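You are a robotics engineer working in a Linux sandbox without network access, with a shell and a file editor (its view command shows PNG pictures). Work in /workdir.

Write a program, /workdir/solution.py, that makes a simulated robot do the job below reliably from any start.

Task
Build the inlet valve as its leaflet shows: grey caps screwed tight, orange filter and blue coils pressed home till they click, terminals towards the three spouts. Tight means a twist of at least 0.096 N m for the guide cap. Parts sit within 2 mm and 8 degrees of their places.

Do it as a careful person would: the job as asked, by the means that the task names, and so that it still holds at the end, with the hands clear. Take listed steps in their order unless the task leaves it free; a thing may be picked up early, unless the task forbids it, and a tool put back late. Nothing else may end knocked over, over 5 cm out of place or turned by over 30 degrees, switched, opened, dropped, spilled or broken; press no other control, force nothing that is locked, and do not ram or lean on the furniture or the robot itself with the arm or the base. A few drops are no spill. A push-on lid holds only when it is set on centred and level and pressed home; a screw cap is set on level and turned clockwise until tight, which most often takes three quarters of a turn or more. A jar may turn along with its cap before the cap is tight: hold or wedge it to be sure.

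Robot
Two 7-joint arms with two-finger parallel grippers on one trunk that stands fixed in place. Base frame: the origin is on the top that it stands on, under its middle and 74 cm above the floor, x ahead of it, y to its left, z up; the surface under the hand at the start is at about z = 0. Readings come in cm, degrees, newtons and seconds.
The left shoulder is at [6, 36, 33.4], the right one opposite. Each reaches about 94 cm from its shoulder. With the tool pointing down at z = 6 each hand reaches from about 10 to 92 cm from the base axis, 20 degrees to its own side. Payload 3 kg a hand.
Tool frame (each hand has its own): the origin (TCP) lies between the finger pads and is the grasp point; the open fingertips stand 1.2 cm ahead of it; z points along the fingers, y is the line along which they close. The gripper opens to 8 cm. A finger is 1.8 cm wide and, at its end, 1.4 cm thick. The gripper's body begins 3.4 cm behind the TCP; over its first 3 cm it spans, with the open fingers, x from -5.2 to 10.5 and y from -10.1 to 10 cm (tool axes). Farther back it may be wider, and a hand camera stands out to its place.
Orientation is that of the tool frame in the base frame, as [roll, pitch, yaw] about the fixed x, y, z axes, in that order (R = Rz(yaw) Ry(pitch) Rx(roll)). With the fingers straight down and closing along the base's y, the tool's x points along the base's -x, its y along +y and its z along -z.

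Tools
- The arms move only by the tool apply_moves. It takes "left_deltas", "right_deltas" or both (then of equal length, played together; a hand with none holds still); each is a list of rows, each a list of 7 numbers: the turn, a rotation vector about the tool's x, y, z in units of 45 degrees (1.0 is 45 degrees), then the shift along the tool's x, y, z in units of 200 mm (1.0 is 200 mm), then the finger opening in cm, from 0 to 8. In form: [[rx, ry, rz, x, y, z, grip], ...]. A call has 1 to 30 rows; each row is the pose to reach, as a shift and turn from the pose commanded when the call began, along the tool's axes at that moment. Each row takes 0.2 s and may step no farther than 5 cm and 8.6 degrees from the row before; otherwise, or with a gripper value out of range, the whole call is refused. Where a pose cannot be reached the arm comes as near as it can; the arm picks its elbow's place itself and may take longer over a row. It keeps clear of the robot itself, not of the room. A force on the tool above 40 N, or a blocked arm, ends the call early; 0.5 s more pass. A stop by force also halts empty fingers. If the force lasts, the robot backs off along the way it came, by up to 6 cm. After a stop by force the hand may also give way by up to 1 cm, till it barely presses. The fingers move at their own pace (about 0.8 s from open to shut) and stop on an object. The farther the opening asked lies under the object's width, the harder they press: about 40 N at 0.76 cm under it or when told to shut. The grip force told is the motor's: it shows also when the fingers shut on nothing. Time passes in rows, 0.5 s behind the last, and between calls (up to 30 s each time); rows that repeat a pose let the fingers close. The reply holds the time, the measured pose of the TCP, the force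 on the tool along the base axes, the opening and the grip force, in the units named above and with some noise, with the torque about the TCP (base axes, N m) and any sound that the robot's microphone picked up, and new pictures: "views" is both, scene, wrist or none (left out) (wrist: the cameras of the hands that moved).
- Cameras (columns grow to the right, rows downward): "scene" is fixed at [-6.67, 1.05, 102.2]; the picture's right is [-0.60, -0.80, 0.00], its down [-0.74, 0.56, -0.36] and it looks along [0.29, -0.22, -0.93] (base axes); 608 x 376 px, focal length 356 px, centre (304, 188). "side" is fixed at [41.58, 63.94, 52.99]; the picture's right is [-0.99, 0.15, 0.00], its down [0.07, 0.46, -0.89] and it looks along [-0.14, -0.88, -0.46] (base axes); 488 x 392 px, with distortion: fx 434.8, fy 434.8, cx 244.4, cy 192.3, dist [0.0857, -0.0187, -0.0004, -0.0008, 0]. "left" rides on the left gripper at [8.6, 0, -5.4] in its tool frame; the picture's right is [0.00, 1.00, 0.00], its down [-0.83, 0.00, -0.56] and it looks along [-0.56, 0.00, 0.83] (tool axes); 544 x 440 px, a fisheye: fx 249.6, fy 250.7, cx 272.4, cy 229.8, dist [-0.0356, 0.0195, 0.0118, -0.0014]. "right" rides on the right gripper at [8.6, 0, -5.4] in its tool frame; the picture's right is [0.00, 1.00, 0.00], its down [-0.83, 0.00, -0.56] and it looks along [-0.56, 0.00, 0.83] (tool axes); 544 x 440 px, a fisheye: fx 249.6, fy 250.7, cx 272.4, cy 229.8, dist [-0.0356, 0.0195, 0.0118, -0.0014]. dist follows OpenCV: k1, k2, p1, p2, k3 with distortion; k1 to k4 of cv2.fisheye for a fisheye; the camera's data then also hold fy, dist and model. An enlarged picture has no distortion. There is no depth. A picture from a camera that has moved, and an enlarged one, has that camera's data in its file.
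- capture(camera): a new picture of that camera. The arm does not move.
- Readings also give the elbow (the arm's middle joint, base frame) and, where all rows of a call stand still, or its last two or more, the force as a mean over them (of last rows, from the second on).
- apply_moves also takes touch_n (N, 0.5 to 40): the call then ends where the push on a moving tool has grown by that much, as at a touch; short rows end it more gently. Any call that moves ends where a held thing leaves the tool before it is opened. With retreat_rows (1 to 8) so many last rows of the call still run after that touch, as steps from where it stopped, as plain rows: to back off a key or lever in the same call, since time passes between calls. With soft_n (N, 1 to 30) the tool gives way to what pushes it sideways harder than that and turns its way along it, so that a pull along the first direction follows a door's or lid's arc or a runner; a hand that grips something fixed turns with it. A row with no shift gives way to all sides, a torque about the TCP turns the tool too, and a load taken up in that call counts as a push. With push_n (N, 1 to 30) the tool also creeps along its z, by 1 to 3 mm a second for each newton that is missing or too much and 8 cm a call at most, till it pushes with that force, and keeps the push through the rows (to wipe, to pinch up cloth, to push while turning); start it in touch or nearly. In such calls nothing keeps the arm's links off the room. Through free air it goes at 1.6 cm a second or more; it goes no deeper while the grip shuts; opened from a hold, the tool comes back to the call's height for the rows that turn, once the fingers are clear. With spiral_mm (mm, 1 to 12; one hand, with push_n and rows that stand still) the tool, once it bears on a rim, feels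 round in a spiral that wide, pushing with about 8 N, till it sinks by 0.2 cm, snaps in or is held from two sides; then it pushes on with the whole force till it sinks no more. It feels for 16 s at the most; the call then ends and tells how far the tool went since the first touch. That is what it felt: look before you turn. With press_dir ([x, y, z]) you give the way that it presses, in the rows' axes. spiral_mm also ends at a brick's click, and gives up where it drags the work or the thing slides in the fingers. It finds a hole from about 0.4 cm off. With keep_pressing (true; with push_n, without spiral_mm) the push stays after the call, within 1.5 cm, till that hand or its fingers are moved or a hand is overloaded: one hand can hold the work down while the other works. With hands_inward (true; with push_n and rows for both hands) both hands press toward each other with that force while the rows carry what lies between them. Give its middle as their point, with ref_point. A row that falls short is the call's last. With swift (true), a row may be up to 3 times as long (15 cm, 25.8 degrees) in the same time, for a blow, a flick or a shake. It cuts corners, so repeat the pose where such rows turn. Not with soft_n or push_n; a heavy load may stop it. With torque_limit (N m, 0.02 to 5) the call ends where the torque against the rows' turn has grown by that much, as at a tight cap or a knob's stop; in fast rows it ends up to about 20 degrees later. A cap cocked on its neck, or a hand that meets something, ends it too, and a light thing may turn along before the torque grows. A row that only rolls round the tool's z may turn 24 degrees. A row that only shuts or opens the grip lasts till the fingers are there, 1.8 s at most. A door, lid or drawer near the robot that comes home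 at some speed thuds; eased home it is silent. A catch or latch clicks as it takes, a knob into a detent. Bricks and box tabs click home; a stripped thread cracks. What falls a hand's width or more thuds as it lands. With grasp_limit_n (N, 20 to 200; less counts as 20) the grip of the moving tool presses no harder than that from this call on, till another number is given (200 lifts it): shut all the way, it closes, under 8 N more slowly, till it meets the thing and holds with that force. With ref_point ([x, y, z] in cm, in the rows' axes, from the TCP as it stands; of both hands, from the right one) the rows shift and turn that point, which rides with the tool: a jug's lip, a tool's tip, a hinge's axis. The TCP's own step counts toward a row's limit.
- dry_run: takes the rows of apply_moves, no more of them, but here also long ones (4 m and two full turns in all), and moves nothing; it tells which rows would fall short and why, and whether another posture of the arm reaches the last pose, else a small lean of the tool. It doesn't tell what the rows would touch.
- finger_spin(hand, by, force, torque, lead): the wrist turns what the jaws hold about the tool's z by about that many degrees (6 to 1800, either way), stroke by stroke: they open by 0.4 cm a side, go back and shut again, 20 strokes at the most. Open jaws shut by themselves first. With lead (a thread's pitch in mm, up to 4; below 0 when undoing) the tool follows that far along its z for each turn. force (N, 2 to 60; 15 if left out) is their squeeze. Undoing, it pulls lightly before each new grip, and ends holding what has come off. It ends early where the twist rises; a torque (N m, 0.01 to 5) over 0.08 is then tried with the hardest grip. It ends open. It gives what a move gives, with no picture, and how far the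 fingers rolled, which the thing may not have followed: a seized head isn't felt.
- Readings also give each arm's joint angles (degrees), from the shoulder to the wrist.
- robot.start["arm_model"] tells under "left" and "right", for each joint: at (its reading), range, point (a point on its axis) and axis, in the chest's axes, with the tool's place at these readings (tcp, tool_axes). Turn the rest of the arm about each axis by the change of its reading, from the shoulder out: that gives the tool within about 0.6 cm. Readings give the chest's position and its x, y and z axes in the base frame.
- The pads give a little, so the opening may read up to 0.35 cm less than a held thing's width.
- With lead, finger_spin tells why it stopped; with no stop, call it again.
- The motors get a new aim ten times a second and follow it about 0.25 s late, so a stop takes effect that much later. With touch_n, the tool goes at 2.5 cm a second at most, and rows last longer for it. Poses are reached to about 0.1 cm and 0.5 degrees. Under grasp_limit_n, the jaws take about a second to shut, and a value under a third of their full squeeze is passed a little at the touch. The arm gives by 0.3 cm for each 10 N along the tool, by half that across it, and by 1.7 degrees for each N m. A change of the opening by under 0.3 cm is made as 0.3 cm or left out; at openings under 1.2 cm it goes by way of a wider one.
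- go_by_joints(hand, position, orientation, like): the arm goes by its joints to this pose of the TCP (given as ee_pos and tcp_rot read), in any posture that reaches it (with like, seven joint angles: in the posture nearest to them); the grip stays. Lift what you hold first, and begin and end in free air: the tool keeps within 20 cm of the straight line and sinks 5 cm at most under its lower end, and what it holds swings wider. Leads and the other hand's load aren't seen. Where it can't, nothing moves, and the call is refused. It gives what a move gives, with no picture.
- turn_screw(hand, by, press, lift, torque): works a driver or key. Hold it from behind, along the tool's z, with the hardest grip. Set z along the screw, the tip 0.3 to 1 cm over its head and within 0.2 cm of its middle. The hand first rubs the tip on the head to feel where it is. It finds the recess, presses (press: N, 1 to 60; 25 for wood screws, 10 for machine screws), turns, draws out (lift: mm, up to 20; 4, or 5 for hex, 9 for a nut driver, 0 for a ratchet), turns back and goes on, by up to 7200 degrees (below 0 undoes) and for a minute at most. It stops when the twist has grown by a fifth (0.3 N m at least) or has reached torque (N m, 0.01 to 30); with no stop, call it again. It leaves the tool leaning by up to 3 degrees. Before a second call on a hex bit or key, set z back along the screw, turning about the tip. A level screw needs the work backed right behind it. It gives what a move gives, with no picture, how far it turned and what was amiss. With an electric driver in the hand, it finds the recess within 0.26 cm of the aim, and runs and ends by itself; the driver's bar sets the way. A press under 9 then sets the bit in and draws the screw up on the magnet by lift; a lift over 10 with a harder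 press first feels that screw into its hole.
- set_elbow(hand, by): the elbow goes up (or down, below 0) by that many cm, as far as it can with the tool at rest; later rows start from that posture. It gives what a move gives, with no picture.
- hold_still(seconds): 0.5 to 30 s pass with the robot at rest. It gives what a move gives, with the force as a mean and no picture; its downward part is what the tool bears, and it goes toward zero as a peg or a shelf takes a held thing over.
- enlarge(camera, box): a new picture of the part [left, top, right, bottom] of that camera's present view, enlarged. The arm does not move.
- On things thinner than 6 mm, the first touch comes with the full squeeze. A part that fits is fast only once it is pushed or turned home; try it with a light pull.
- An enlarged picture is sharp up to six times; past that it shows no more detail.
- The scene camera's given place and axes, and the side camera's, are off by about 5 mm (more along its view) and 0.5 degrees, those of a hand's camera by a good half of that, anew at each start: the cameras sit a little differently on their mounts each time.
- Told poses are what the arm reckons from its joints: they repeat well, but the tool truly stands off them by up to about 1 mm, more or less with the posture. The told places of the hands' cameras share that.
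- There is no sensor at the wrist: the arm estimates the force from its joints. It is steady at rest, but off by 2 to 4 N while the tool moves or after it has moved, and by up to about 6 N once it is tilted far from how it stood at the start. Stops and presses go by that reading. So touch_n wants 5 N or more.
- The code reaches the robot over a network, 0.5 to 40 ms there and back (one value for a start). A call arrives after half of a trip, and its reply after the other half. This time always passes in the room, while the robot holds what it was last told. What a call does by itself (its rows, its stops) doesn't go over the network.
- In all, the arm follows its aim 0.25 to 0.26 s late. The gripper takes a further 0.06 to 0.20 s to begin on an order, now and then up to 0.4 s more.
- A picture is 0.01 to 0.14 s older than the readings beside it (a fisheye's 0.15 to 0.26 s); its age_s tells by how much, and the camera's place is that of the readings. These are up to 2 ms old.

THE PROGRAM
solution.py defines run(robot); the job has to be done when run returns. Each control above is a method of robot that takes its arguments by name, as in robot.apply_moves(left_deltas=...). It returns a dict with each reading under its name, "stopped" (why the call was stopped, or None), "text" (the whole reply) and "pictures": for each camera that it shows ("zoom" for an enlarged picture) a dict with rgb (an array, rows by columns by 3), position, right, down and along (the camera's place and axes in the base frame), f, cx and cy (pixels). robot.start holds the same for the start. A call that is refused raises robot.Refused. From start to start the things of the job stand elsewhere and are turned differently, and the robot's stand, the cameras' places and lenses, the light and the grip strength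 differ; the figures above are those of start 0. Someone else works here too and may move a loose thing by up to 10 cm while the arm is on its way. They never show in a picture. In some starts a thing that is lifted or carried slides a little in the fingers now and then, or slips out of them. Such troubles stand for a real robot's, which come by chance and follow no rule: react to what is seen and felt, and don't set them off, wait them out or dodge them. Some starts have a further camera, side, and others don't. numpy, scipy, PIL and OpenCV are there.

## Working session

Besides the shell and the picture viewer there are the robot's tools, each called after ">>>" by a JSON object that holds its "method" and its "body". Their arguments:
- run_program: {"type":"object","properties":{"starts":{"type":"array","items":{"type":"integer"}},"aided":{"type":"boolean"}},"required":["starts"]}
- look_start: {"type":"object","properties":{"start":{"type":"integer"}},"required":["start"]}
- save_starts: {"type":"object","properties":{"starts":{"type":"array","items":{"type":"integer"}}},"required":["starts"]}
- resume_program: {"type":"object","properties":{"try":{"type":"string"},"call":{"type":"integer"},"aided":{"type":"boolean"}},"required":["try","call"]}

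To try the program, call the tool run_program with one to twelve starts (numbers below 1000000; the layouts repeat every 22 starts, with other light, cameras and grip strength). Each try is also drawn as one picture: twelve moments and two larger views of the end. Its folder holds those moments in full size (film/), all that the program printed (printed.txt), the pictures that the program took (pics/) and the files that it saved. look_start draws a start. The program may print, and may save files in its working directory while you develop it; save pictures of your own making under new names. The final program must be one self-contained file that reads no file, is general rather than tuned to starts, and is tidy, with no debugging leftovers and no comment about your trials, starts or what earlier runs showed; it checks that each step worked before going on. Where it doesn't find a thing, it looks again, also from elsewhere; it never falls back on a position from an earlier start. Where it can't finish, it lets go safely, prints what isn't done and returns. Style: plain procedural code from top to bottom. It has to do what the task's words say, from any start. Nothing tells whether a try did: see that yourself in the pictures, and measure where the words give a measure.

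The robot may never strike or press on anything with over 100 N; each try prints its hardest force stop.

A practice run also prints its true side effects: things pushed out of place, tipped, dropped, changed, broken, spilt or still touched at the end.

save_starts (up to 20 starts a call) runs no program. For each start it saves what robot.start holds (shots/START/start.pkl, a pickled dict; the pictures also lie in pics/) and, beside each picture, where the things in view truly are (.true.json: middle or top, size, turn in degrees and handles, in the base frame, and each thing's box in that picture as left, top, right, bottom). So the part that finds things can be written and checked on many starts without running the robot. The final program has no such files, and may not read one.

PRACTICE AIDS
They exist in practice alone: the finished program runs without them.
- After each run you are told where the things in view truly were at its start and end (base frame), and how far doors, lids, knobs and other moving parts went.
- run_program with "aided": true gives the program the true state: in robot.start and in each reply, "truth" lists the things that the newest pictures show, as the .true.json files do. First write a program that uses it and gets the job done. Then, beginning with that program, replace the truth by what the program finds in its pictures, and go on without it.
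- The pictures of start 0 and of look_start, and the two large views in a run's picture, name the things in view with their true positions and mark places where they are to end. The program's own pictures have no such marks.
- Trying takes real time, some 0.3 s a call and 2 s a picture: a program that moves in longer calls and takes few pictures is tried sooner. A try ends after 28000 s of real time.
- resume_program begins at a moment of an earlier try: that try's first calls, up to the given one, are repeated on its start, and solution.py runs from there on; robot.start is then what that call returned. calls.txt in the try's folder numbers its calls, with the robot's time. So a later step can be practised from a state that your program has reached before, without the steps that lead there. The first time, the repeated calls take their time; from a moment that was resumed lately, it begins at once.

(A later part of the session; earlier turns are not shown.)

```bash
cd /workdir; ls; wc -l src/*; cat mk.sh rs.sh ev.sh lg.sh; cat dev/ed.py; cat src/a_geometry.py src/b_motion.py
```

```text
c1.py
dev
e.py
ev.sh
kin.py
lg.sh
m1.py
m2.py
m3.py
m4.py
m5.py
meas.py
mk.sh
mont.py
pics
rs.sh
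runs
shots
show.sh
solution.py
sph.py
src
start0
t1.py
t2.py
t3.py
t4.py
t5.py
t6.py
t7.py
t8.py
t9.py
tools.py
v
xlib.py
  326 src/a_geometry.py
  323 src/b_motion.py
   57 src/c_camera.py
  256 src/d_vision.py
  168 src/e_survey.py
  230 src/f_plan.py
  278 src/g_work.py
 1638 total
#!/bin/sh
cd /workdir; cat src/*.py "$@" > solution.py; python -m pyflakes solution.py 2>/dev/null | grep -v "redefinition" | head; python -c "import ast;ast.parse(open('/workdir/solution.py').read())"
#!/bin/sh
# rs.sh folder call : solution.py that resumes with the saved state
echo "RESUME = ('$1', $2)" > /tmp/resume.py; /workdir/mk.sh /workdir/dev/harness.py /tmp/resume.py
#!/bin/sh
# ev.sh run start : events only
grep -E "^(TAKE|PUT|INSERT|!!|BUILDER|END| LEFT| fit\[[0-9]+\] (look|seen|sits|chec))|REFUSED|Traceback|Error" /workdir/runs/$1_start$2/log.txt | sed -E 's/ +/ /g; s/\[ /[/g; s/ \]/]/g' | cut -c1-${3:-200}
#!/bin/sh
# lg.sh run start from to : log lines between call numbers, without the survey's searches
awk -v a=$3 -v b=$4 '{ if (match($0, /^  #[0-9]+/)) n = substr($0, 4, RLENGTH - 3) + 0; if (n >= a && n <= b && $0 !~ /^ search find/) print }' /workdir/runs/$1_start$2/log.txt | sed -E 's/ +/ /g; s/\[ /[/g; s/ \]/]/g' | cut -c1-${5:-230}
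def sub(f,a,b):
    f='/workdir/'+f; s=open(f).read(); assert s.count(a)==1,(f,a,s.count(a)); open(f,'w').write(s.replace(a,b))
def between(f,a,b,new):
    f='/workdir/'+f; s=open(f).read(); i=s.index(a); j=s.index(b,i) if b else len(s); open(f,'w').write(s[:i]+new+s[j:])
"""Builds the inlet valve: filter, diaphragms, plungers, guide caps, coils.

Lengths are in cm and angles in degrees. A pose is a 4 x 4 matrix in the base frame. A thing is a
dict with its kind and its pose; its own frame has the origin in the middle of its underside and z
along its axis. The program maps the bench with the hand cameras, finds each part, stands it up
where that is needed, carries it to the valve, feels it into place and looks at the result.
"""
import heapq
from functools import lru_cache
from itertools import islice, product

import cv2
import numpy as np
from numpy.linalg import inv, norm
from scipy import ndimage
from scipy.sparse.csgraph import dijkstra
from scipy.spatial.distance import cdist
from scipy.spatial.transform import Rotation

# ---------------------------------------------------------------- the robot

HANDS = ("left", "right")
SHOULDER = {"left": np.array([6.0, 36.0, 33.4]), "right": np.array([6.0, -36.0, 33.4])}
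MIRROR = {"left": -1.0, "right": 1.0}
LIMITS = np.array([[-164, 164], [-99, 99], [-164, 164], [6, 174], [-164, 164], [-33, 179], [-209, 119]], float)
LINK_OFFSET = (0, 0, 0, 8.25, -8.25, 0, 8.8)
LINK_LENGTH = (0, 0, 31.6, 0, 38.4, 0, 0)
LINK_TWIST = (0, -1, 1, 1, -1, 1, 1)
TOOL_LENGTH = 20.7
CAMERA = np.array([8.6, 0.0, -5.4])  # in the tool frame
CAMERA_SLANT = 34.3  # of its view to the fingers
PARKED = np.array([0.0, -25.0, 0.0, 100.0, 0.0, 90.0, 0.0])

# Balls that cover an arm: link, centre in the link's frame, radius. The hand's come last.
ARM_BALLS = [
    (0, 0, -7, 0, 6), (0, 0, -3, 0, 6), (0, 0, 0, -11, 6), (0, 0, 0, -17, 6),
    (1, 0, 0, 3, 6), (1, 0, 0, 7, 6), (1, 0, -11, 0, 6), (1, 0, -17, 0, 6),
    (2, 0, 0, -5, 6), (2, 0, 0, -10, 6), (2, 8.25, 6, 0, 6), (2, 8.25, 2, 0, 6),
    (3, 0, 0, 2, 6), (3, 0, 0, 6, 6), (3, -8.25, 10, 0, 6), (3, -7, 5.5, 0, 6),
    (4, 0, 0, -22, 6), (4, 0, 5, -18, 5), (4, 0, 8, -13, 4), (4, 0, 9, -7, 4), (4, 0, 4.5, 0, 5.5),
    (4, 0, 8, 0, 5), (5, 0, 0, -0.5, 5.2), (5, 8.8, 3.5, 0, 4.8), (5, 8.8, -1.5, 0, 4.8),
    (6, 0, 0, -13.5, 4.7), (6, 0, 5.5, -12.5, 3.2), (6, 0, -5.5, -12.5, 3.2)]
HAND_BALLS = [(6, 0, y, z, 3.1) for y in (-7.5, -3.75, 0, 3.75, 7.5) for z in (-5.7, -8.2)] + [
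    (6, -3.2, 0, -7.5, 2.8), (6, 8.8, 0, -5.8, 2.2), (6, 5, 0, -8.5, 1.5),
    (6, 0, -4.5, -1, 2.4), (6, 0, 4.5, -1, 2.4), (6, 0, 0, 1.1, 2.3)]
BALLS = np.array(ARM_BALLS + HAND_BALLS, float)
BALL_LINK = BALLS[:, 0].astype(int)
OF_HAND = np.arange(len(BALLS)) >= len(ARM_BALLS)
BALL_PAIRS = np.nonzero((BALL_LINK[None] - BALL_LINK[:, None] >= 4)
                        | (OF_HAND[None] & (np.arange(len(BALLS)) < 19)[:, None]))

# ---------------------------------------------------------------- shapes

# A solid is an upright prism: centre x, y, half sides x, y, corner radius, bore radius, foot, top, colour.
# A ROUGH one only stands for the room that something takes up: its edges are not looked for.
PLAIN, GREY, DARK, LIGHT, ORANGE, BLUE, WOOD, BENCH, ROUGH = range(9)


def drum(radius, foot, top, colour=PLAIN, bore=0.0, x=0.0, y=0.0):
    return x, y, 0, 0, radius, bore, foot, top, colour


def block(xs, ys, zs, colour=PLAIN, corner=0.0, bore=0.0):
    return (np.mean(xs), np.mean(ys), np.ptp(xs) / 2 - corner, np.ptp(ys) / 2 - corner, corner, bore,
            min(zs), max(zs), colour)


SEATS = (5.2, 0.0, -5.2)
INLET = 5.6
SHAPES = {kind: np.array(solids, float) for kind, solids in {
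    "filter": [drum(0.95, 0, 1.3), drum(1.2, 1.3, 1.5, ORANGE),
               block((-0.75, 0.75), (-0.2, 0.2), (1.5, 2.8), ORANGE)],
    "diaphragm": [drum(1.2, 0, 0.3, DARK), drum(0.6, 0.3, 1.3, LIGHT, bore=0.42)],
    "plunger": [drum(0.35, 0, 2.6), drum(0.235, 2.6, 3.2)],
    "cap": [drum(1.79, 0, 0.95, GREY, bore=1.5), drum(1.79, 0.95, 1.2, GREY), drum(1.1, 1.2, 1.8, GREY),
            drum(0.575, 1.8, 4.65, GREY)],
    "coil": [block((-0.75, 0.75), (-1.62, 1.62), (0, 2.8), LIGHT, bore=0.6),
             block((-1.4, 1.4), (-1.5, 1.5), (0.12, 2.68), BLUE, corner=0.3, bore=0.6),
             block((1.4, 1.9), (-1.1, 1.1), (1.2, 2.37), BLUE),
             block((1.9, 2.8), (0.23, 0.87), (1.76, 1.84)), block((1.9, 2.8), (-0.87, -0.23), (1.76, 1.84))],
    "rack": [block((-6, 6), (-1.6, 1.6), (0, 1.0), WOOD)],
    "valve": [block((-5.1, 7.93), (-10.82, 10.82), (0, 1.02), LIGHT),
              block((-0.72, 0.72), (-8, 8), (1, 2.51)), block((0, INLET - 1.1), (-0.72, 0.72), (1, 2.51)),
              drum(1.33, 1, 4.34, bore=1.0, x=INLET)]
    + [block((-1, 1), (8 * side, 10.6 * side), (1, 2.9), ROUGH) for side in (-1, 1)]
    + [solid for y in SEATS for solid in (
        drum(1.7, 1, 2.9, y=y), drum(1.43, 2.9, 3.58, bore=1.23, y=y), drum(0.36, 3.12, 3.13, DARK, y=y),
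        block((-4.3, -1.5), (y - 0.55, y + 0.55), (1.3, 2.5), ROUGH))],
    "stand": [block((-11, 7.5), (-4.5, 4.5), (0, 12), corner=2)]
    + [solid for y in (-36, 36) for solid in (
        drum(7.4, 0, 4, x=6, y=y), drum(6.6, 4, 14, x=6, y=y),
        block((-10, 5), (y - 9.8, y + 9.8), (0, 3), corner=1),
        block((-9, 5), (y - 7.5, y + 7.5), (3, 12), corner=3))],
}.items()}
STAND_MARGINS = np.array([0.0] + [3.0] * 8)  # that the robot keeps from the solids of its stand
CAMERA_POLE = np.array([[0.0, 0.0, 10.0], [-20.0, 0.0, 85.0]])


def hand_solids(opening):
    """The gripper in its tool frame; the two fingertips come first."""
    half = opening / 2
    fingers = [block((-x, x), (side * (half + inner), side * (half + outer)), zs)
               for x, inner, outer, zs in ((0.88, 0, 1.45, (-0.55, 1.2)), (0.95, 0.75, 2.05, (-1.4, -0.55)),
                                           (1.05, 0.75, 2.65, (-3.4, -1.4))) for side in (-1, 1)]
    return np.array(fingers + [block((-2.6, 2.6), (-10.2, 10.2), (-10.3, -3.4), corner=1),
                               block((-5.2, -2.6), (-2.5, 2.5), (-10, -4.6)),
                               block((6.8, 10.6), (-1.5, 1.5), (-7.8, -3.8)),
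                               block((2.6, 6.8), (-0.6, 0.6), (-10.3, -6))])


# ---------------------------------------------------------------- what is known at present

X, Y, Z = np.eye(3)
robot = None
now = {}  # the latest readings
asked = {}  # the opening asked of each hand
refused = {hand: [] for hand in HANDS}  # postures that the robot would not go to or on from
held = {}  # the part that a hand holds, with its pose in the tool frame
lenses = {}  # a first picture of each hand's camera, for its data
mount = {}  # how far each hand's camera sits off its told place
bench_tint = {}  # the colour of the bench in each hand's camera
things = []  # the valve, the rack and the parts that lie about or are fitted
bench = {}  # the map: the walls, and whatever else stands on the bench
usable = []  # the hands whose cameras are calibrated; the first one builds the valve


class Trouble(Exception):
    """A step that did not work out and may be tried again."""


# ---------------------------------------------------------------- geometry

def dot(a, b):
    return (a * b).sum(-1)


def unit(v):
    return v / (norm(v, axis=-1, keepdims=True) + 1e-12)


def angle_between(a, b):
    return np.degrees(np.arccos(np.clip(dot(unit(a), unit(b)), -1, 1)))


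def pose(place=(0, 0, 0), axes=np.eye(3)):
    result = np.eye(4)
    result[:3, :3], result[:3, 3] = axes, place
    return result


def turn(axis, degrees):
    return pose(axes=Rotation.from_rotvec(axis * degrees, degrees=True).as_matrix())


def spin_of(change):
    return Rotation.from_matrix(change[:3, :3]).as_rotvec(degrees=True)


def carry(frame, points):
    return np.asarray(points) @ frame[:3, :3].T + frame[:3, 3]


def raised(frame, height):
    return pose(height * Z) @ frame


def pointing_down(yaw, lean=0.0):
    """The tool's attitude with its camera towards yaw; a lean above zero lowers the camera."""
    return turn(Z, yaw) @ turn(X, 180) @ turn(Y, -lean)


def distances(solids, points):
    """The signed distance of each point to each solid."""
    off = points[..., None, :2] - solids[:, :2]
    out = np.abs(off) - solids[:, 2:4]
    ox, oy = out[..., 0], out[..., 1]
    side = np.hypot(np.maximum(ox, 0), np.maximum(oy, 0)) + np.minimum(np.maximum(ox, oy), 0) - solids[:, 4]
    side = np.where(solids[:, 5] > 0, np.maximum(side, solids[:, 5] - np.hypot(off[..., 0], off[..., 1])), side)
    up = np.maximum(solids[:, 6] - points[..., None, 2], points[..., None, 2] - solids[:, 7])
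    return np.hypot(np.maximum(side, 0), np.maximum(up, 0)) + np.minimum(np.maximum(side, up), 0)


def edges_of(solids, spacing):
    """Points along the edges of solids, each with the edge's direction."""
    rows = []
    for x, y, hx, hy, radius, bore, foot, top, _ in solids:
        rim = []
        for r, ax, ay in ((radius, hx, hy), (bore, 0, 0)):
            count = 4 * int(np.ceil(np.pi * r / 2 / spacing))
            for a in (np.arange(count) + 0.5) * 2 * np.pi / max(count, 1):
                c, s = np.cos(a), np.sin(a)
                rim.append((r * c + ax * np.sign(c), r * s + ay * np.sign(s), -s, c))
        for side in (-1, 1):
            rim += [(t, side * (hy + radius), 1, 0) for t in spread(-hx, hx, spacing)]
            rim += [(side * (hx + radius), t, 0, 1) for t in spread(-hy, hy, spacing)]
        rows += [(x + u, y + v, z, du, dv, 0) for u, v, du, dv in rim for z in (foot, top)]
        if radius == 0:
            rows += [(x + u, y + v, z, 0, 0, 1) for u in (-hx, hx) for v in (-hy, hy)
                     for z in spread(foot, top, spacing)]
    return np.array(rows)


def spread(low, high, spacing):
    count = int(np.ceil((high - low) / spacing))
    return low + (np.arange(count) + 0.5) * (high - low) / max(count, 1)


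def corners_of(solids):
    return np.array([(x + u * (hx + 0.7 * r), y + v * (hy + 0.7 * r), z) for x, y, hx, hy, r, _, foot, top, _ in solids
                     for u in (-1, 1) for v in (-1, 1) for z in (foot, top)])


HULLS = {kind: np.vstack([edges_of(solids, 0.5)[:, :3], corners_of(solids)]) for kind, solids in SHAPES.items()}
MIDDLES = {kind: (hull.min(0) + hull.max(0)) / 2 for kind, hull in HULLS.items()}
HALVES = {kind: np.ptp(hull, axis=0) / 2 for kind, hull in HULLS.items()}
RADII = {kind: norm(hull - MIDDLES[kind], axis=1).max() for kind, hull in HULLS.items()}


def middle(thing):
    return carry(thing["pose"], MIDDLES[thing["kind"]])


def resting(kind, attitude, place, floor=0.0):
    """The pose of a part in this attitude that touches the floor, its middle over place."""
    centre = carry(attitude, MIDDLES[kind])
    return pose((place[0] - centre[0], place[1] - centre[1], floor - carry(attitude, HULLS[kind])[:, 2].min())) @ attitude


def tilt_of(thing):
    return angle_between(thing["pose"][:3, 2], Z)


# ---------------------------------------------------------------- kinematics

LINKS = np.array([pose(offset * X) @ turn(X, 90 * twist) @ pose(length * Z)
                  for offset, twist, length in zip(LINK_OFFSET, LINK_TWIST, LINK_LENGTH)])


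def joint_signs(hand):
    m = MIRROR[hand]
    return np.array([m, 1, m, -1, m, -1, m])


def link_frames(hand, joints):
    """Axes and origins of the seven links for each posture; the last is the tool's."""
    angles = np.radians(np.atleast_2d(joints) * joint_signs(hand) + [0, 0, 0, 0, 0, 180, 180])
    turns = np.zeros((len(angles), 7, 4, 4)) + np.eye(4)
    turns[..., 0, 0] = turns[..., 1, 1] = np.cos(angles)
    turns[..., 1, 0], turns[..., 0, 1] = np.sin(angles), -np.sin(angles)
    frames = LINKS @ turns
    for j in range(1, 7):
        frames[:, j] = frames[:, j - 1] @ frames[:, j]
    frames[:, 6, :, 3] += TOOL_LENGTH * frames[:, 6, :, 2]
    return frames[..., :3, :3], frames[..., :3, 3] + SHOULDER[hand]


def tool_at(hand, joints):
    axes, origins = link_frames(hand, joints)
    return pose(origins[0, 6], axes[0, 6])


def postures(hand, goal):
    """The postures that reach a pose, for all settings of the last joint in steps."""
    last = np.tile(np.arange(LIMITS[6, 0] + 2, LIMITS[6, 1], 5.0), 4)
    wrist_side = np.repeat([1, 1, -1, -1], len(last) // 4)
    shoulder_side = np.repeat([1, -1, 1, -1], len(last) // 4)
    t7 = np.radians(MIRROR[hand] * last + 180)[:, None]
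    x6, y6 = np.cos(t7) * goal[:3, 0] - np.sin(t7) * goal[:3, 1], -goal[:3, 2]
    span = goal[:3, 3] + TOOL_LENGTH * y6 - LINK_OFFSET[6] * x6 - SHOULDER[hand]
    length = norm(span, axis=1)
    upper, fore = np.hypot(LINK_LENGTH[2], LINK_OFFSET[3]), np.hypot(LINK_LENGTH[4], LINK_OFFSET[3])
    upper_bend, fore_bend = np.arctan2(LINK_OFFSET[3], LINK_LENGTH[2]), np.arctan2(LINK_OFFSET[3], LINK_LENGTH[4])
    with np.errstate(invalid="ignore"):
        t4 = np.arccos((upper ** 2 + fore ** 2 - length ** 2) / (2 * upper * fore)) - np.pi - upper_bend - fore_bend
        beta = np.arccos((fore ** 2 + length ** 2 - upper ** 2) / (2 * fore * length)) + fore_bend
        dx, dy = dot(span, x6), dot(span, y6)
        t6 = np.pi / 2 - np.arctan2(dy, dx) - wrist_side * np.arccos(length * np.cos(beta) / np.hypot(dx, dy))
    s6, c6, s4, c4 = (f(t)[:, None] for t in (t6, t4) for f in (np.sin, np.cos))
    z5, x5 = s6 * x6 + c6 * y6, c6 * x6 - s6 * y6
    x4 = -unit(span - dot(span, z5)[:, None] * z5)
    z4 = np.cross(x4, z5)
    z3, x3 = s4 * x4 + c4 * z5, c4 * x4 - s4 * z5
    angles = np.stack([np.arctan2(shoulder_side * z3[:, 1], shoulder_side * z3[:, 0]),
                       shoulder_side * np.arccos(np.clip(z3[:, 2], -1, 1)),
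< truncated lines 345-376 >
...es=True).as_matrix())


def joints_of(hand):
    return np.array(now[hand + "_joint angles"], float)


def other(hand):
    return HANDS[1 - HANDS.index(hand)]




# ---------------------------------------------------------------- clearance

MAP_CORNER = np.array([-15.0, -100.0, 0.0])
MAP_CELLS = (106, 150, 45)  # of 1 cm each
TALLEST = 28  # what is taken to stand wherever the bench top has not been seen
HOVER = 14.0  # the height of the TCP between two steps
HOVERS = (HOVER, 12.0)  # the lower one is for where the wrist can't bend enough


def free_space(points):
    """How far points are from the walls and from the foreign things on the bench."""
    cells = np.moveaxis(points - MAP_CORNER, -1, 0)
    mapped = ndimage.map_coordinates(bench["distance"], cells, order=1, mode="nearest")
    return np.minimum(mapped, np.minimum(points[..., 1] - bench["side wall"], bench["far wall"] - points[..., 0]))


def balls_at(hand, joints):
    axes, origins = link_frames(hand, joints)
    return origins[:, BALL_LINK] + np.einsum("nkij,kj->nki", axes[:, BALL_LINK], BALLS[:, 1:4])


def arm_gaps(hand, joints, other_joints, swinging):
    """For each posture: how near the arm comes to the room and to the robot, and how near the hand to the room.

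    A swing by the joints has to keep farther from the robot than a glide.
    """
    centres, radii = balls_at(hand, joints), BALLS[:, 4]
    first, second = BALL_PAIRS
    own = norm(centres[:, first] - centres[:, second], axis=-1) - radii[first] - radii[second]
    partner = cdist(centres.reshape(-1, 3), balls_at(other(hand), other_joints)[0]) - radii
    pole = CAMERA_POLE[1] - CAMERA_POLE[0]
    along = np.clip(dot(centres - CAMERA_POLE[0], pole) / dot(pole, pole), 0, 1)
    fixed = np.minimum(partner.min(-1).reshape(centres.shape[:2]) - (4 if swinging else 0.8),
                       norm(centres - CAMERA_POLE[0] - along[..., None] * pole, axis=-1) - 5.5) - radii
    drums = [drum(RADII[thing["kind"]], 0, top_of(thing), PLAIN, 0, *middle(thing)[:2]) for thing in things]
    room, low = np.minimum(free_space(centres), centres[..., 2]), (centres[..., 2] < 24) & (BALL_LINK >= 2)
    margins = np.append(STAND_MARGINS * (1.6 if swinging else 0.9), np.zeros(len(drums)))
    room[low] = np.minimum(room[low], (distances(np.vstack([SHAPES["stand"]] + drums), centres[low]) - margins).min(-1))
    room = room - radii
    gaps = [own.min(1) - (2 if swinging else 0), fixed.min(1), room[:, (BALL_LINK >= 2) & ~OF_HAND].min(1)]
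    gaps += [np.abs(np.atleast_2d(joints) - posture).max(1) / 4 - 2 for posture in refused[hand]]
    return np.min(gaps, 0), room[:, OF_HAND].min(1)


def top_of(thing):
    return (HULLS[thing["kind"]] @ thing["pose"][2, :3]).max() + thing["pose"][2, 3]


@lru_cache(maxsize=None)
def hand_model(opening):
    """The gripper's solids, its body with a margin, and points on their edges."""
    solids = hand_solids(opening)
    solids[6:, 2:4] += 0.25
    solids[6:, 6:8] += (-0.25, 0.25)
    return solids, np.vstack([edges_of(solids[:6], 0.6)[:, :3], corners_of(solids), edges_of(solids[6:], 1.2)[:, :3]])


def gap_between(solids, points, frame, thing):
    """How near a body, given by solids and points in its own frame, comes to a thing; 2 cm at the most."""
    kind = thing["kind"]
    change = inv(thing["pose"]) @ frame
    local = carry(change, points)
    near = local[(np.abs(local - MIDDLES[kind]) < HALVES[kind] + 2).all(1)]
    back = carry(inv(change), HULLS[kind])
    back = back[((back > points.min(0) - 2) & (back < points.max(0) + 2)).all(1)]
    return min(distances(SHAPES[kind], near).min(initial=2), distances(solids, back).min(initial=2))


def hand_gap(frame, opening, obstacles):
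    """How near the gripper comes to the room and to these things on its way down to a pose."""
    solids, points = hand_model(round(opening, 1))
    placed = carry(frame, points)
    if placed[:, 2].min() < 0.1:
        return -1.0
    gap = min(free_space(placed).min() - 0.3, (distances(SHAPES["stand"], placed) - STAND_MARGINS).min() - 0.5)
    for thing in obstacles:
        if gap > 0 and norm(middle(thing) - frame[:3, 3]) < RADII[thing["kind"]] + 15:
            gap = min([gap] + [gap_between(solids, points, raised(frame, up), thing) for up in (0, 1)])
    return gap


# ---------------------------------------------------------------- planning the arm's way

def steps_between(start, goal, shift, degrees):
    """Poses along the straight way, each within a shift and a turn of the one before."""
    move, spin = goal[:3, 3] - start[:3, 3], spin_of(inv(start) @ goal)
    count = int(max(1, np.ceil(norm(move) / shift), np.ceil(norm(spin) / degrees)))
    return [pose(move * k / count) @ start @ turn(spin, k / count) for k in range(1, count + 1)]


def reach(hand, way):
    """The cost and the posture in which to begin a pass along straight lines through these poses.

    The hand's own room at the last of several poses is left to a closer check.
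    """
    joints = postures(hand, way[0])
    joints = joints[leeway(joints) > 3]
    passed = [joints[::1 + len(joints) // 30]]
    for start, goal in zip(way, way[1:]):
        joints, good = passed[-1], np.ones(len(passed[-1]), bool)
        for frame in steps_between(start, goal, 8, 25):
            joints, short = follow(hand, joints, frame)
            good &= (short < 0.05) & (leeway(joints) > 1.5)
        passed = [joints[good] for joints in passed + [joints]]
    if not len(passed[0]):
        return np.inf, None
    passed = np.array(passed)
    arm, own = np.moveaxis([arm_gaps(hand, joints, PARKED, swinging=k == 0) for k, joints in enumerate(passed)], 1, 0)
    agility = np.linalg.svd(jacobians(hand, *link_frames(hand, passed.reshape(-1, 7))), compute_uv=False)[:, -1]
    cost = (np.abs(passed[0] - joints_of(hand)).max(1) / 120 + np.maximum(0, 5 - arm.min(0)) ** 2 / 5
            + np.maximum(0, 15 - leeway(passed).min(0)) ** 2 / 60
            + np.maximum(0, 7 - agility.reshape(len(passed), -1).min(0)) ** 2 / 5)
    cost[(arm.min(0) < 0.6) | (own[:max(1, len(way) - 1)].min(0) < 0.6)] = np.inf
    return cost.min(), passed[0, cost.argmin()]


def change_cost(hand):
    """The cost of having to park the other arm first."""
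    return 1.5 if np.abs(joints_of(other(hand)) - PARKED).max() > 8 else 0.0


def cheapest(acts, *checks):
    """The act that costs about the least. Each check adds its cost, and is made only where it may matter."""
    queue = sorted((act["cost"] + change_cost(act["hand"]), 0, number * 0.618 % 1, number) for number, act in enumerate(acts))
    best, worth_trying = None, np.inf
    while queue and queue[0][0] < worth_trying:
        cost, passed, order, number = heapq.heappop(queue)
        more = checks[passed](acts[number])
        acts[number]["cost"] += more
        worth_trying -= 0.05 if passed else 0
        if passed + 1 < len(checks):
            heapq.heappush(queue, (cost + more - 0.5, passed + 1, order, number))
        elif cost + more < np.inf and (best is None or cost + more < best[0]):
            best = cost + more, acts[number]
            worth_trying = min(worth_trying, cost + more - 0.5)


def add_way(act, ways):
    """Gives an act the best of these ways, each with its cost, and the posture to begin it in."""
    least = np.inf
    if (leeway(postures(act["hand"], ways[0][1][-1])) > 1.5).any():
        for cost, way in sorted(ways, key=lambda choice: choice[0]):
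            more, posture = reach(act["hand"], way) if cost + 2 < least else (np.inf, None)
            if cost + more < least:
                least = cost + more
                act.update(way=way, posture=posture)
    return least


def add_descent(act):
    """Plans the way down to a goal on the bench; near a shoulder the hand may have to glide in from outside."""
    goal = act["goal"]
    outward = min(((goal[:3, 3] - shoulder) * (1, 1, 0) for shoulder in SHOULDER.values()), key=norm)
    ways = [((HOVER - height) / 3, [raised(goal, height - goal[2, 3]), goal]) for height in (*HOVERS, 9)]
    if norm(outward) < 30:
        ways += [(cost + 1.5, [pose(9 * unit(outward)) @ way[0], *way]) for cost, way in ways]
    return add_way(act, ways)


def add_sighting(act):
    """Plans the way down to a goal on the valve, by a pose from which the camera sees the target steeply."""
    goal, ways = act["goal"], []
    for height in HOVERS:
        over = raised(goal, height - goal[2, 3])
        sight = act["target"] - carry(over, CAMERA)
        for slant in np.radians([6, 18, 31]):
            ray = goal[:3, :3] @ (-np.sin(slant), 0, np.cos(slant))
            ways.append((2 * slant + (HOVER - height) / 4, [pose(sight - ray * sight[2] / ray[2]) @ over, over, goal]))
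    return add_way(act, ways)


def joint_line(start, goal):
    return np.linspace(start, goal, int(np.abs(goal - start).max() / 3) + 2)


def route(hand, goal, margin):
    """Postures through which the arm can swing from where it is to the goal posture, or None."""
    ends, resting_arm = np.array([joints_of(hand), goal]), joints_of(other(hand))
    end_gaps = np.minimum(*arm_gaps(hand, ends, resting_arm, swinging=True))

    def clear(joints):
        away = np.abs(joints[:, None] - ends).max(-1)
        wanted = np.minimum(margin, (end_gaps - 0.3 + 0.05 * away).min(1))
        gaps = np.minimum(*arm_gaps(hand, joints, resting_arm, swinging=True))
        return (gaps >= wanted) & ((leeway(joints) > 3) | (away.min(1) < 9))

    if clear(joint_line(*ends)).all():
        return [goal]
    stops = [PARKED[None], (PARKED + ends) / 2]
    for joints in ends[:, None]:
        for _ in range(5):
            joints = follow(hand, joints, raised(tool_at(hand, joints), 7))[0]
            stops.append(joints)
    stops = np.vstack(stops)
    chance = np.random.default_rng()
    for scatter in (20, 45):
        share = chance.random((200, 1))
        mixed = share * chance.choice(stops, 200) + (1 - share) * chance.choice(stops, 200)
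        stops = np.vstack([stops, np.clip(mixed + chance.normal(0, scatter, mixed.shape), *(LIMITS + (8, -8)).T)])
    stops = np.vstack([ends, stops[clear(stops)]])
    cost = np.abs(stops[:, None] - stops).max(-1) + norm(stops[:, None] - stops, axis=-1) / 2 + 30
    checked = set()
    for _ in range(1500):
        towards = dijkstra(cost, indices=1, return_predecessors=True)[1]
        if towards[0] < 0:
            break
        path = [0]
        while path[-1] != 1:
            path.append(towards[path[-1]])
        for leg in zip(path, path[1:]):
            if leg not in checked and not clear(joint_line(*stops[list(leg)])).all():
                cost[leg] = cost[leg[::-1]] = 0
                break
            checked.add(leg)
        else:
            return list(stops[path[1:]])
    return None


def short_legs(hand, start, goal):
    """Splits a swing into legs on which the tool neither strays far from the straight line nor sinks."""
    places = link_frames(hand, joint_line(start, goal))[1][:, 6]
    stray = norm(places - np.linspace(places[0], places[-1], len(places)), axis=1).max()
    if stray < 15 and places[:, 2].min() > min(places[0, 2], places[-1, 2]) - 3:
        return [goal]
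    half = (start + goal) / 2
    return short_legs(hand, start, half) + short_legs(hand, half, goal)


# ---------------------------------------------------------------- moving

def command(name, **arguments):
    try:
        reply = getattr(robot, name)(**arguments)
    except robot.Refused as refusal:
        raise Trouble(f"{name} was refused: {refusal}")
    now.update(reply, settled=name in ("hold_still", "capture", "enlarge"))
    return reply


def rows_for(hand, frames):
    changes = [inv(tool(hand)) @ frame for frame in frames]
    return {hand + "_deltas": [[*map(float, spin_of(change) / 45), *map(float, change[:3, 3] / 20), float(asked[hand])]
                               for change in changes]}


def glide(hand, goal, pace=3.0, **options):
    """Takes the tool straight to a pose, pace cm a row."""
    pace = max(pace, norm(goal[:3, 3] - tool(hand)[:3, 3]) / 29)
    reply = command("apply_moves", **rows_for(hand, steps_between(tool(hand), goal, pace, 8)), **options)
    if not reply["stopped"] and norm(goal[:3, 3] - tool(hand)[:3, 3]) > 0.8:
        refused[hand].extend([joints_of(hand), follow(hand, joints_of(hand)[None], goal)[0][0]])
        raise Trouble(f"the {hand} hand does not get to where it should")
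    return reply


def move(hand, goal, **options):
    """A glide that is to meet nothing."""
    if glide(hand, goal, **options)["stopped"]:
        raise Trouble(f"the {hand} hand was {now['stopped']}")


def lower(hand, goal):
    """A glide down among the things, which ends at a light touch."""
    move(hand, goal, pace=1.0, touch_n=8)


def stand(hand, rows, **options):
    """Rows that keep the pose, for the fingers or for a push."""
    return command("apply_moves", **rows_for(hand, [tool(hand)] * rows), **options)


def set_opening(hand, opening, **options):
    asked[hand] = opening
    return stand(hand, 1, **options)


def rise(hand, height):
    if tool(hand)[2, 3] < height - 0.5:
        move(hand, raised(tool(hand), height - tool(hand)[2, 3]))


def swing_leg(hand, start, stop):
    """Goes from one posture to the next, in halves if the robot finds no way; tells whether it kept to the plan."""
    frame = tool_at(hand, stop)
    angles = Rotation.from_matrix(frame[:3, :3]).as_euler("xyz", degrees=True)
    try:
        reply = command("go_by_joints", hand=hand, position=frame[:3, 3].tolist(), orientation=angles.tolist(),
                        like=stop.tolist())
    except Trouble:
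        if np.abs(stop - start).max() > 15:
            return swing_leg(hand, start, (start + stop) / 2) and swing_leg(hand, (start + stop) / 2, stop)
        refused[hand].append(stop)
        return False
    if reply["stopped"]:
        raise Trouble(f"the {hand} arm was stopped on its way: {reply['stopped']}")
    return norm(balls_at(hand, stop) - balls_at(hand, joints_of(hand)), axis=-1).max() < 8


def swing(hand, goal):
    """Takes the arm to a posture by its joints."""
    for _ in range(4):
        if np.abs(joints_of(hand) - goal).max() < 1:
            return
        if any(np.abs(goal - posture).max() < 8 for posture in refused[hand][-1:]):
            break
        stops = route(hand, goal, 2.5) or route(hand, goal, 1.2) or route(hand, goal, 0.5)
        if stops is None:
            break
        stops = [end for leg in zip([joints_of(hand)] + stops, stops) for end in short_legs(hand, *leg)]
        if all(swing_leg(hand, *leg) for leg in zip([joints_of(hand)] + stops, stops)):
            return
    raise Trouble(f"the {hand} arm finds no way to the posture planned")


def travel(hand, goal):
    """Parks the other arm and takes this one to a posture."""
    if change_cost(hand):
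        swing(other(hand), PARKED)
    swing(hand, goal)
```

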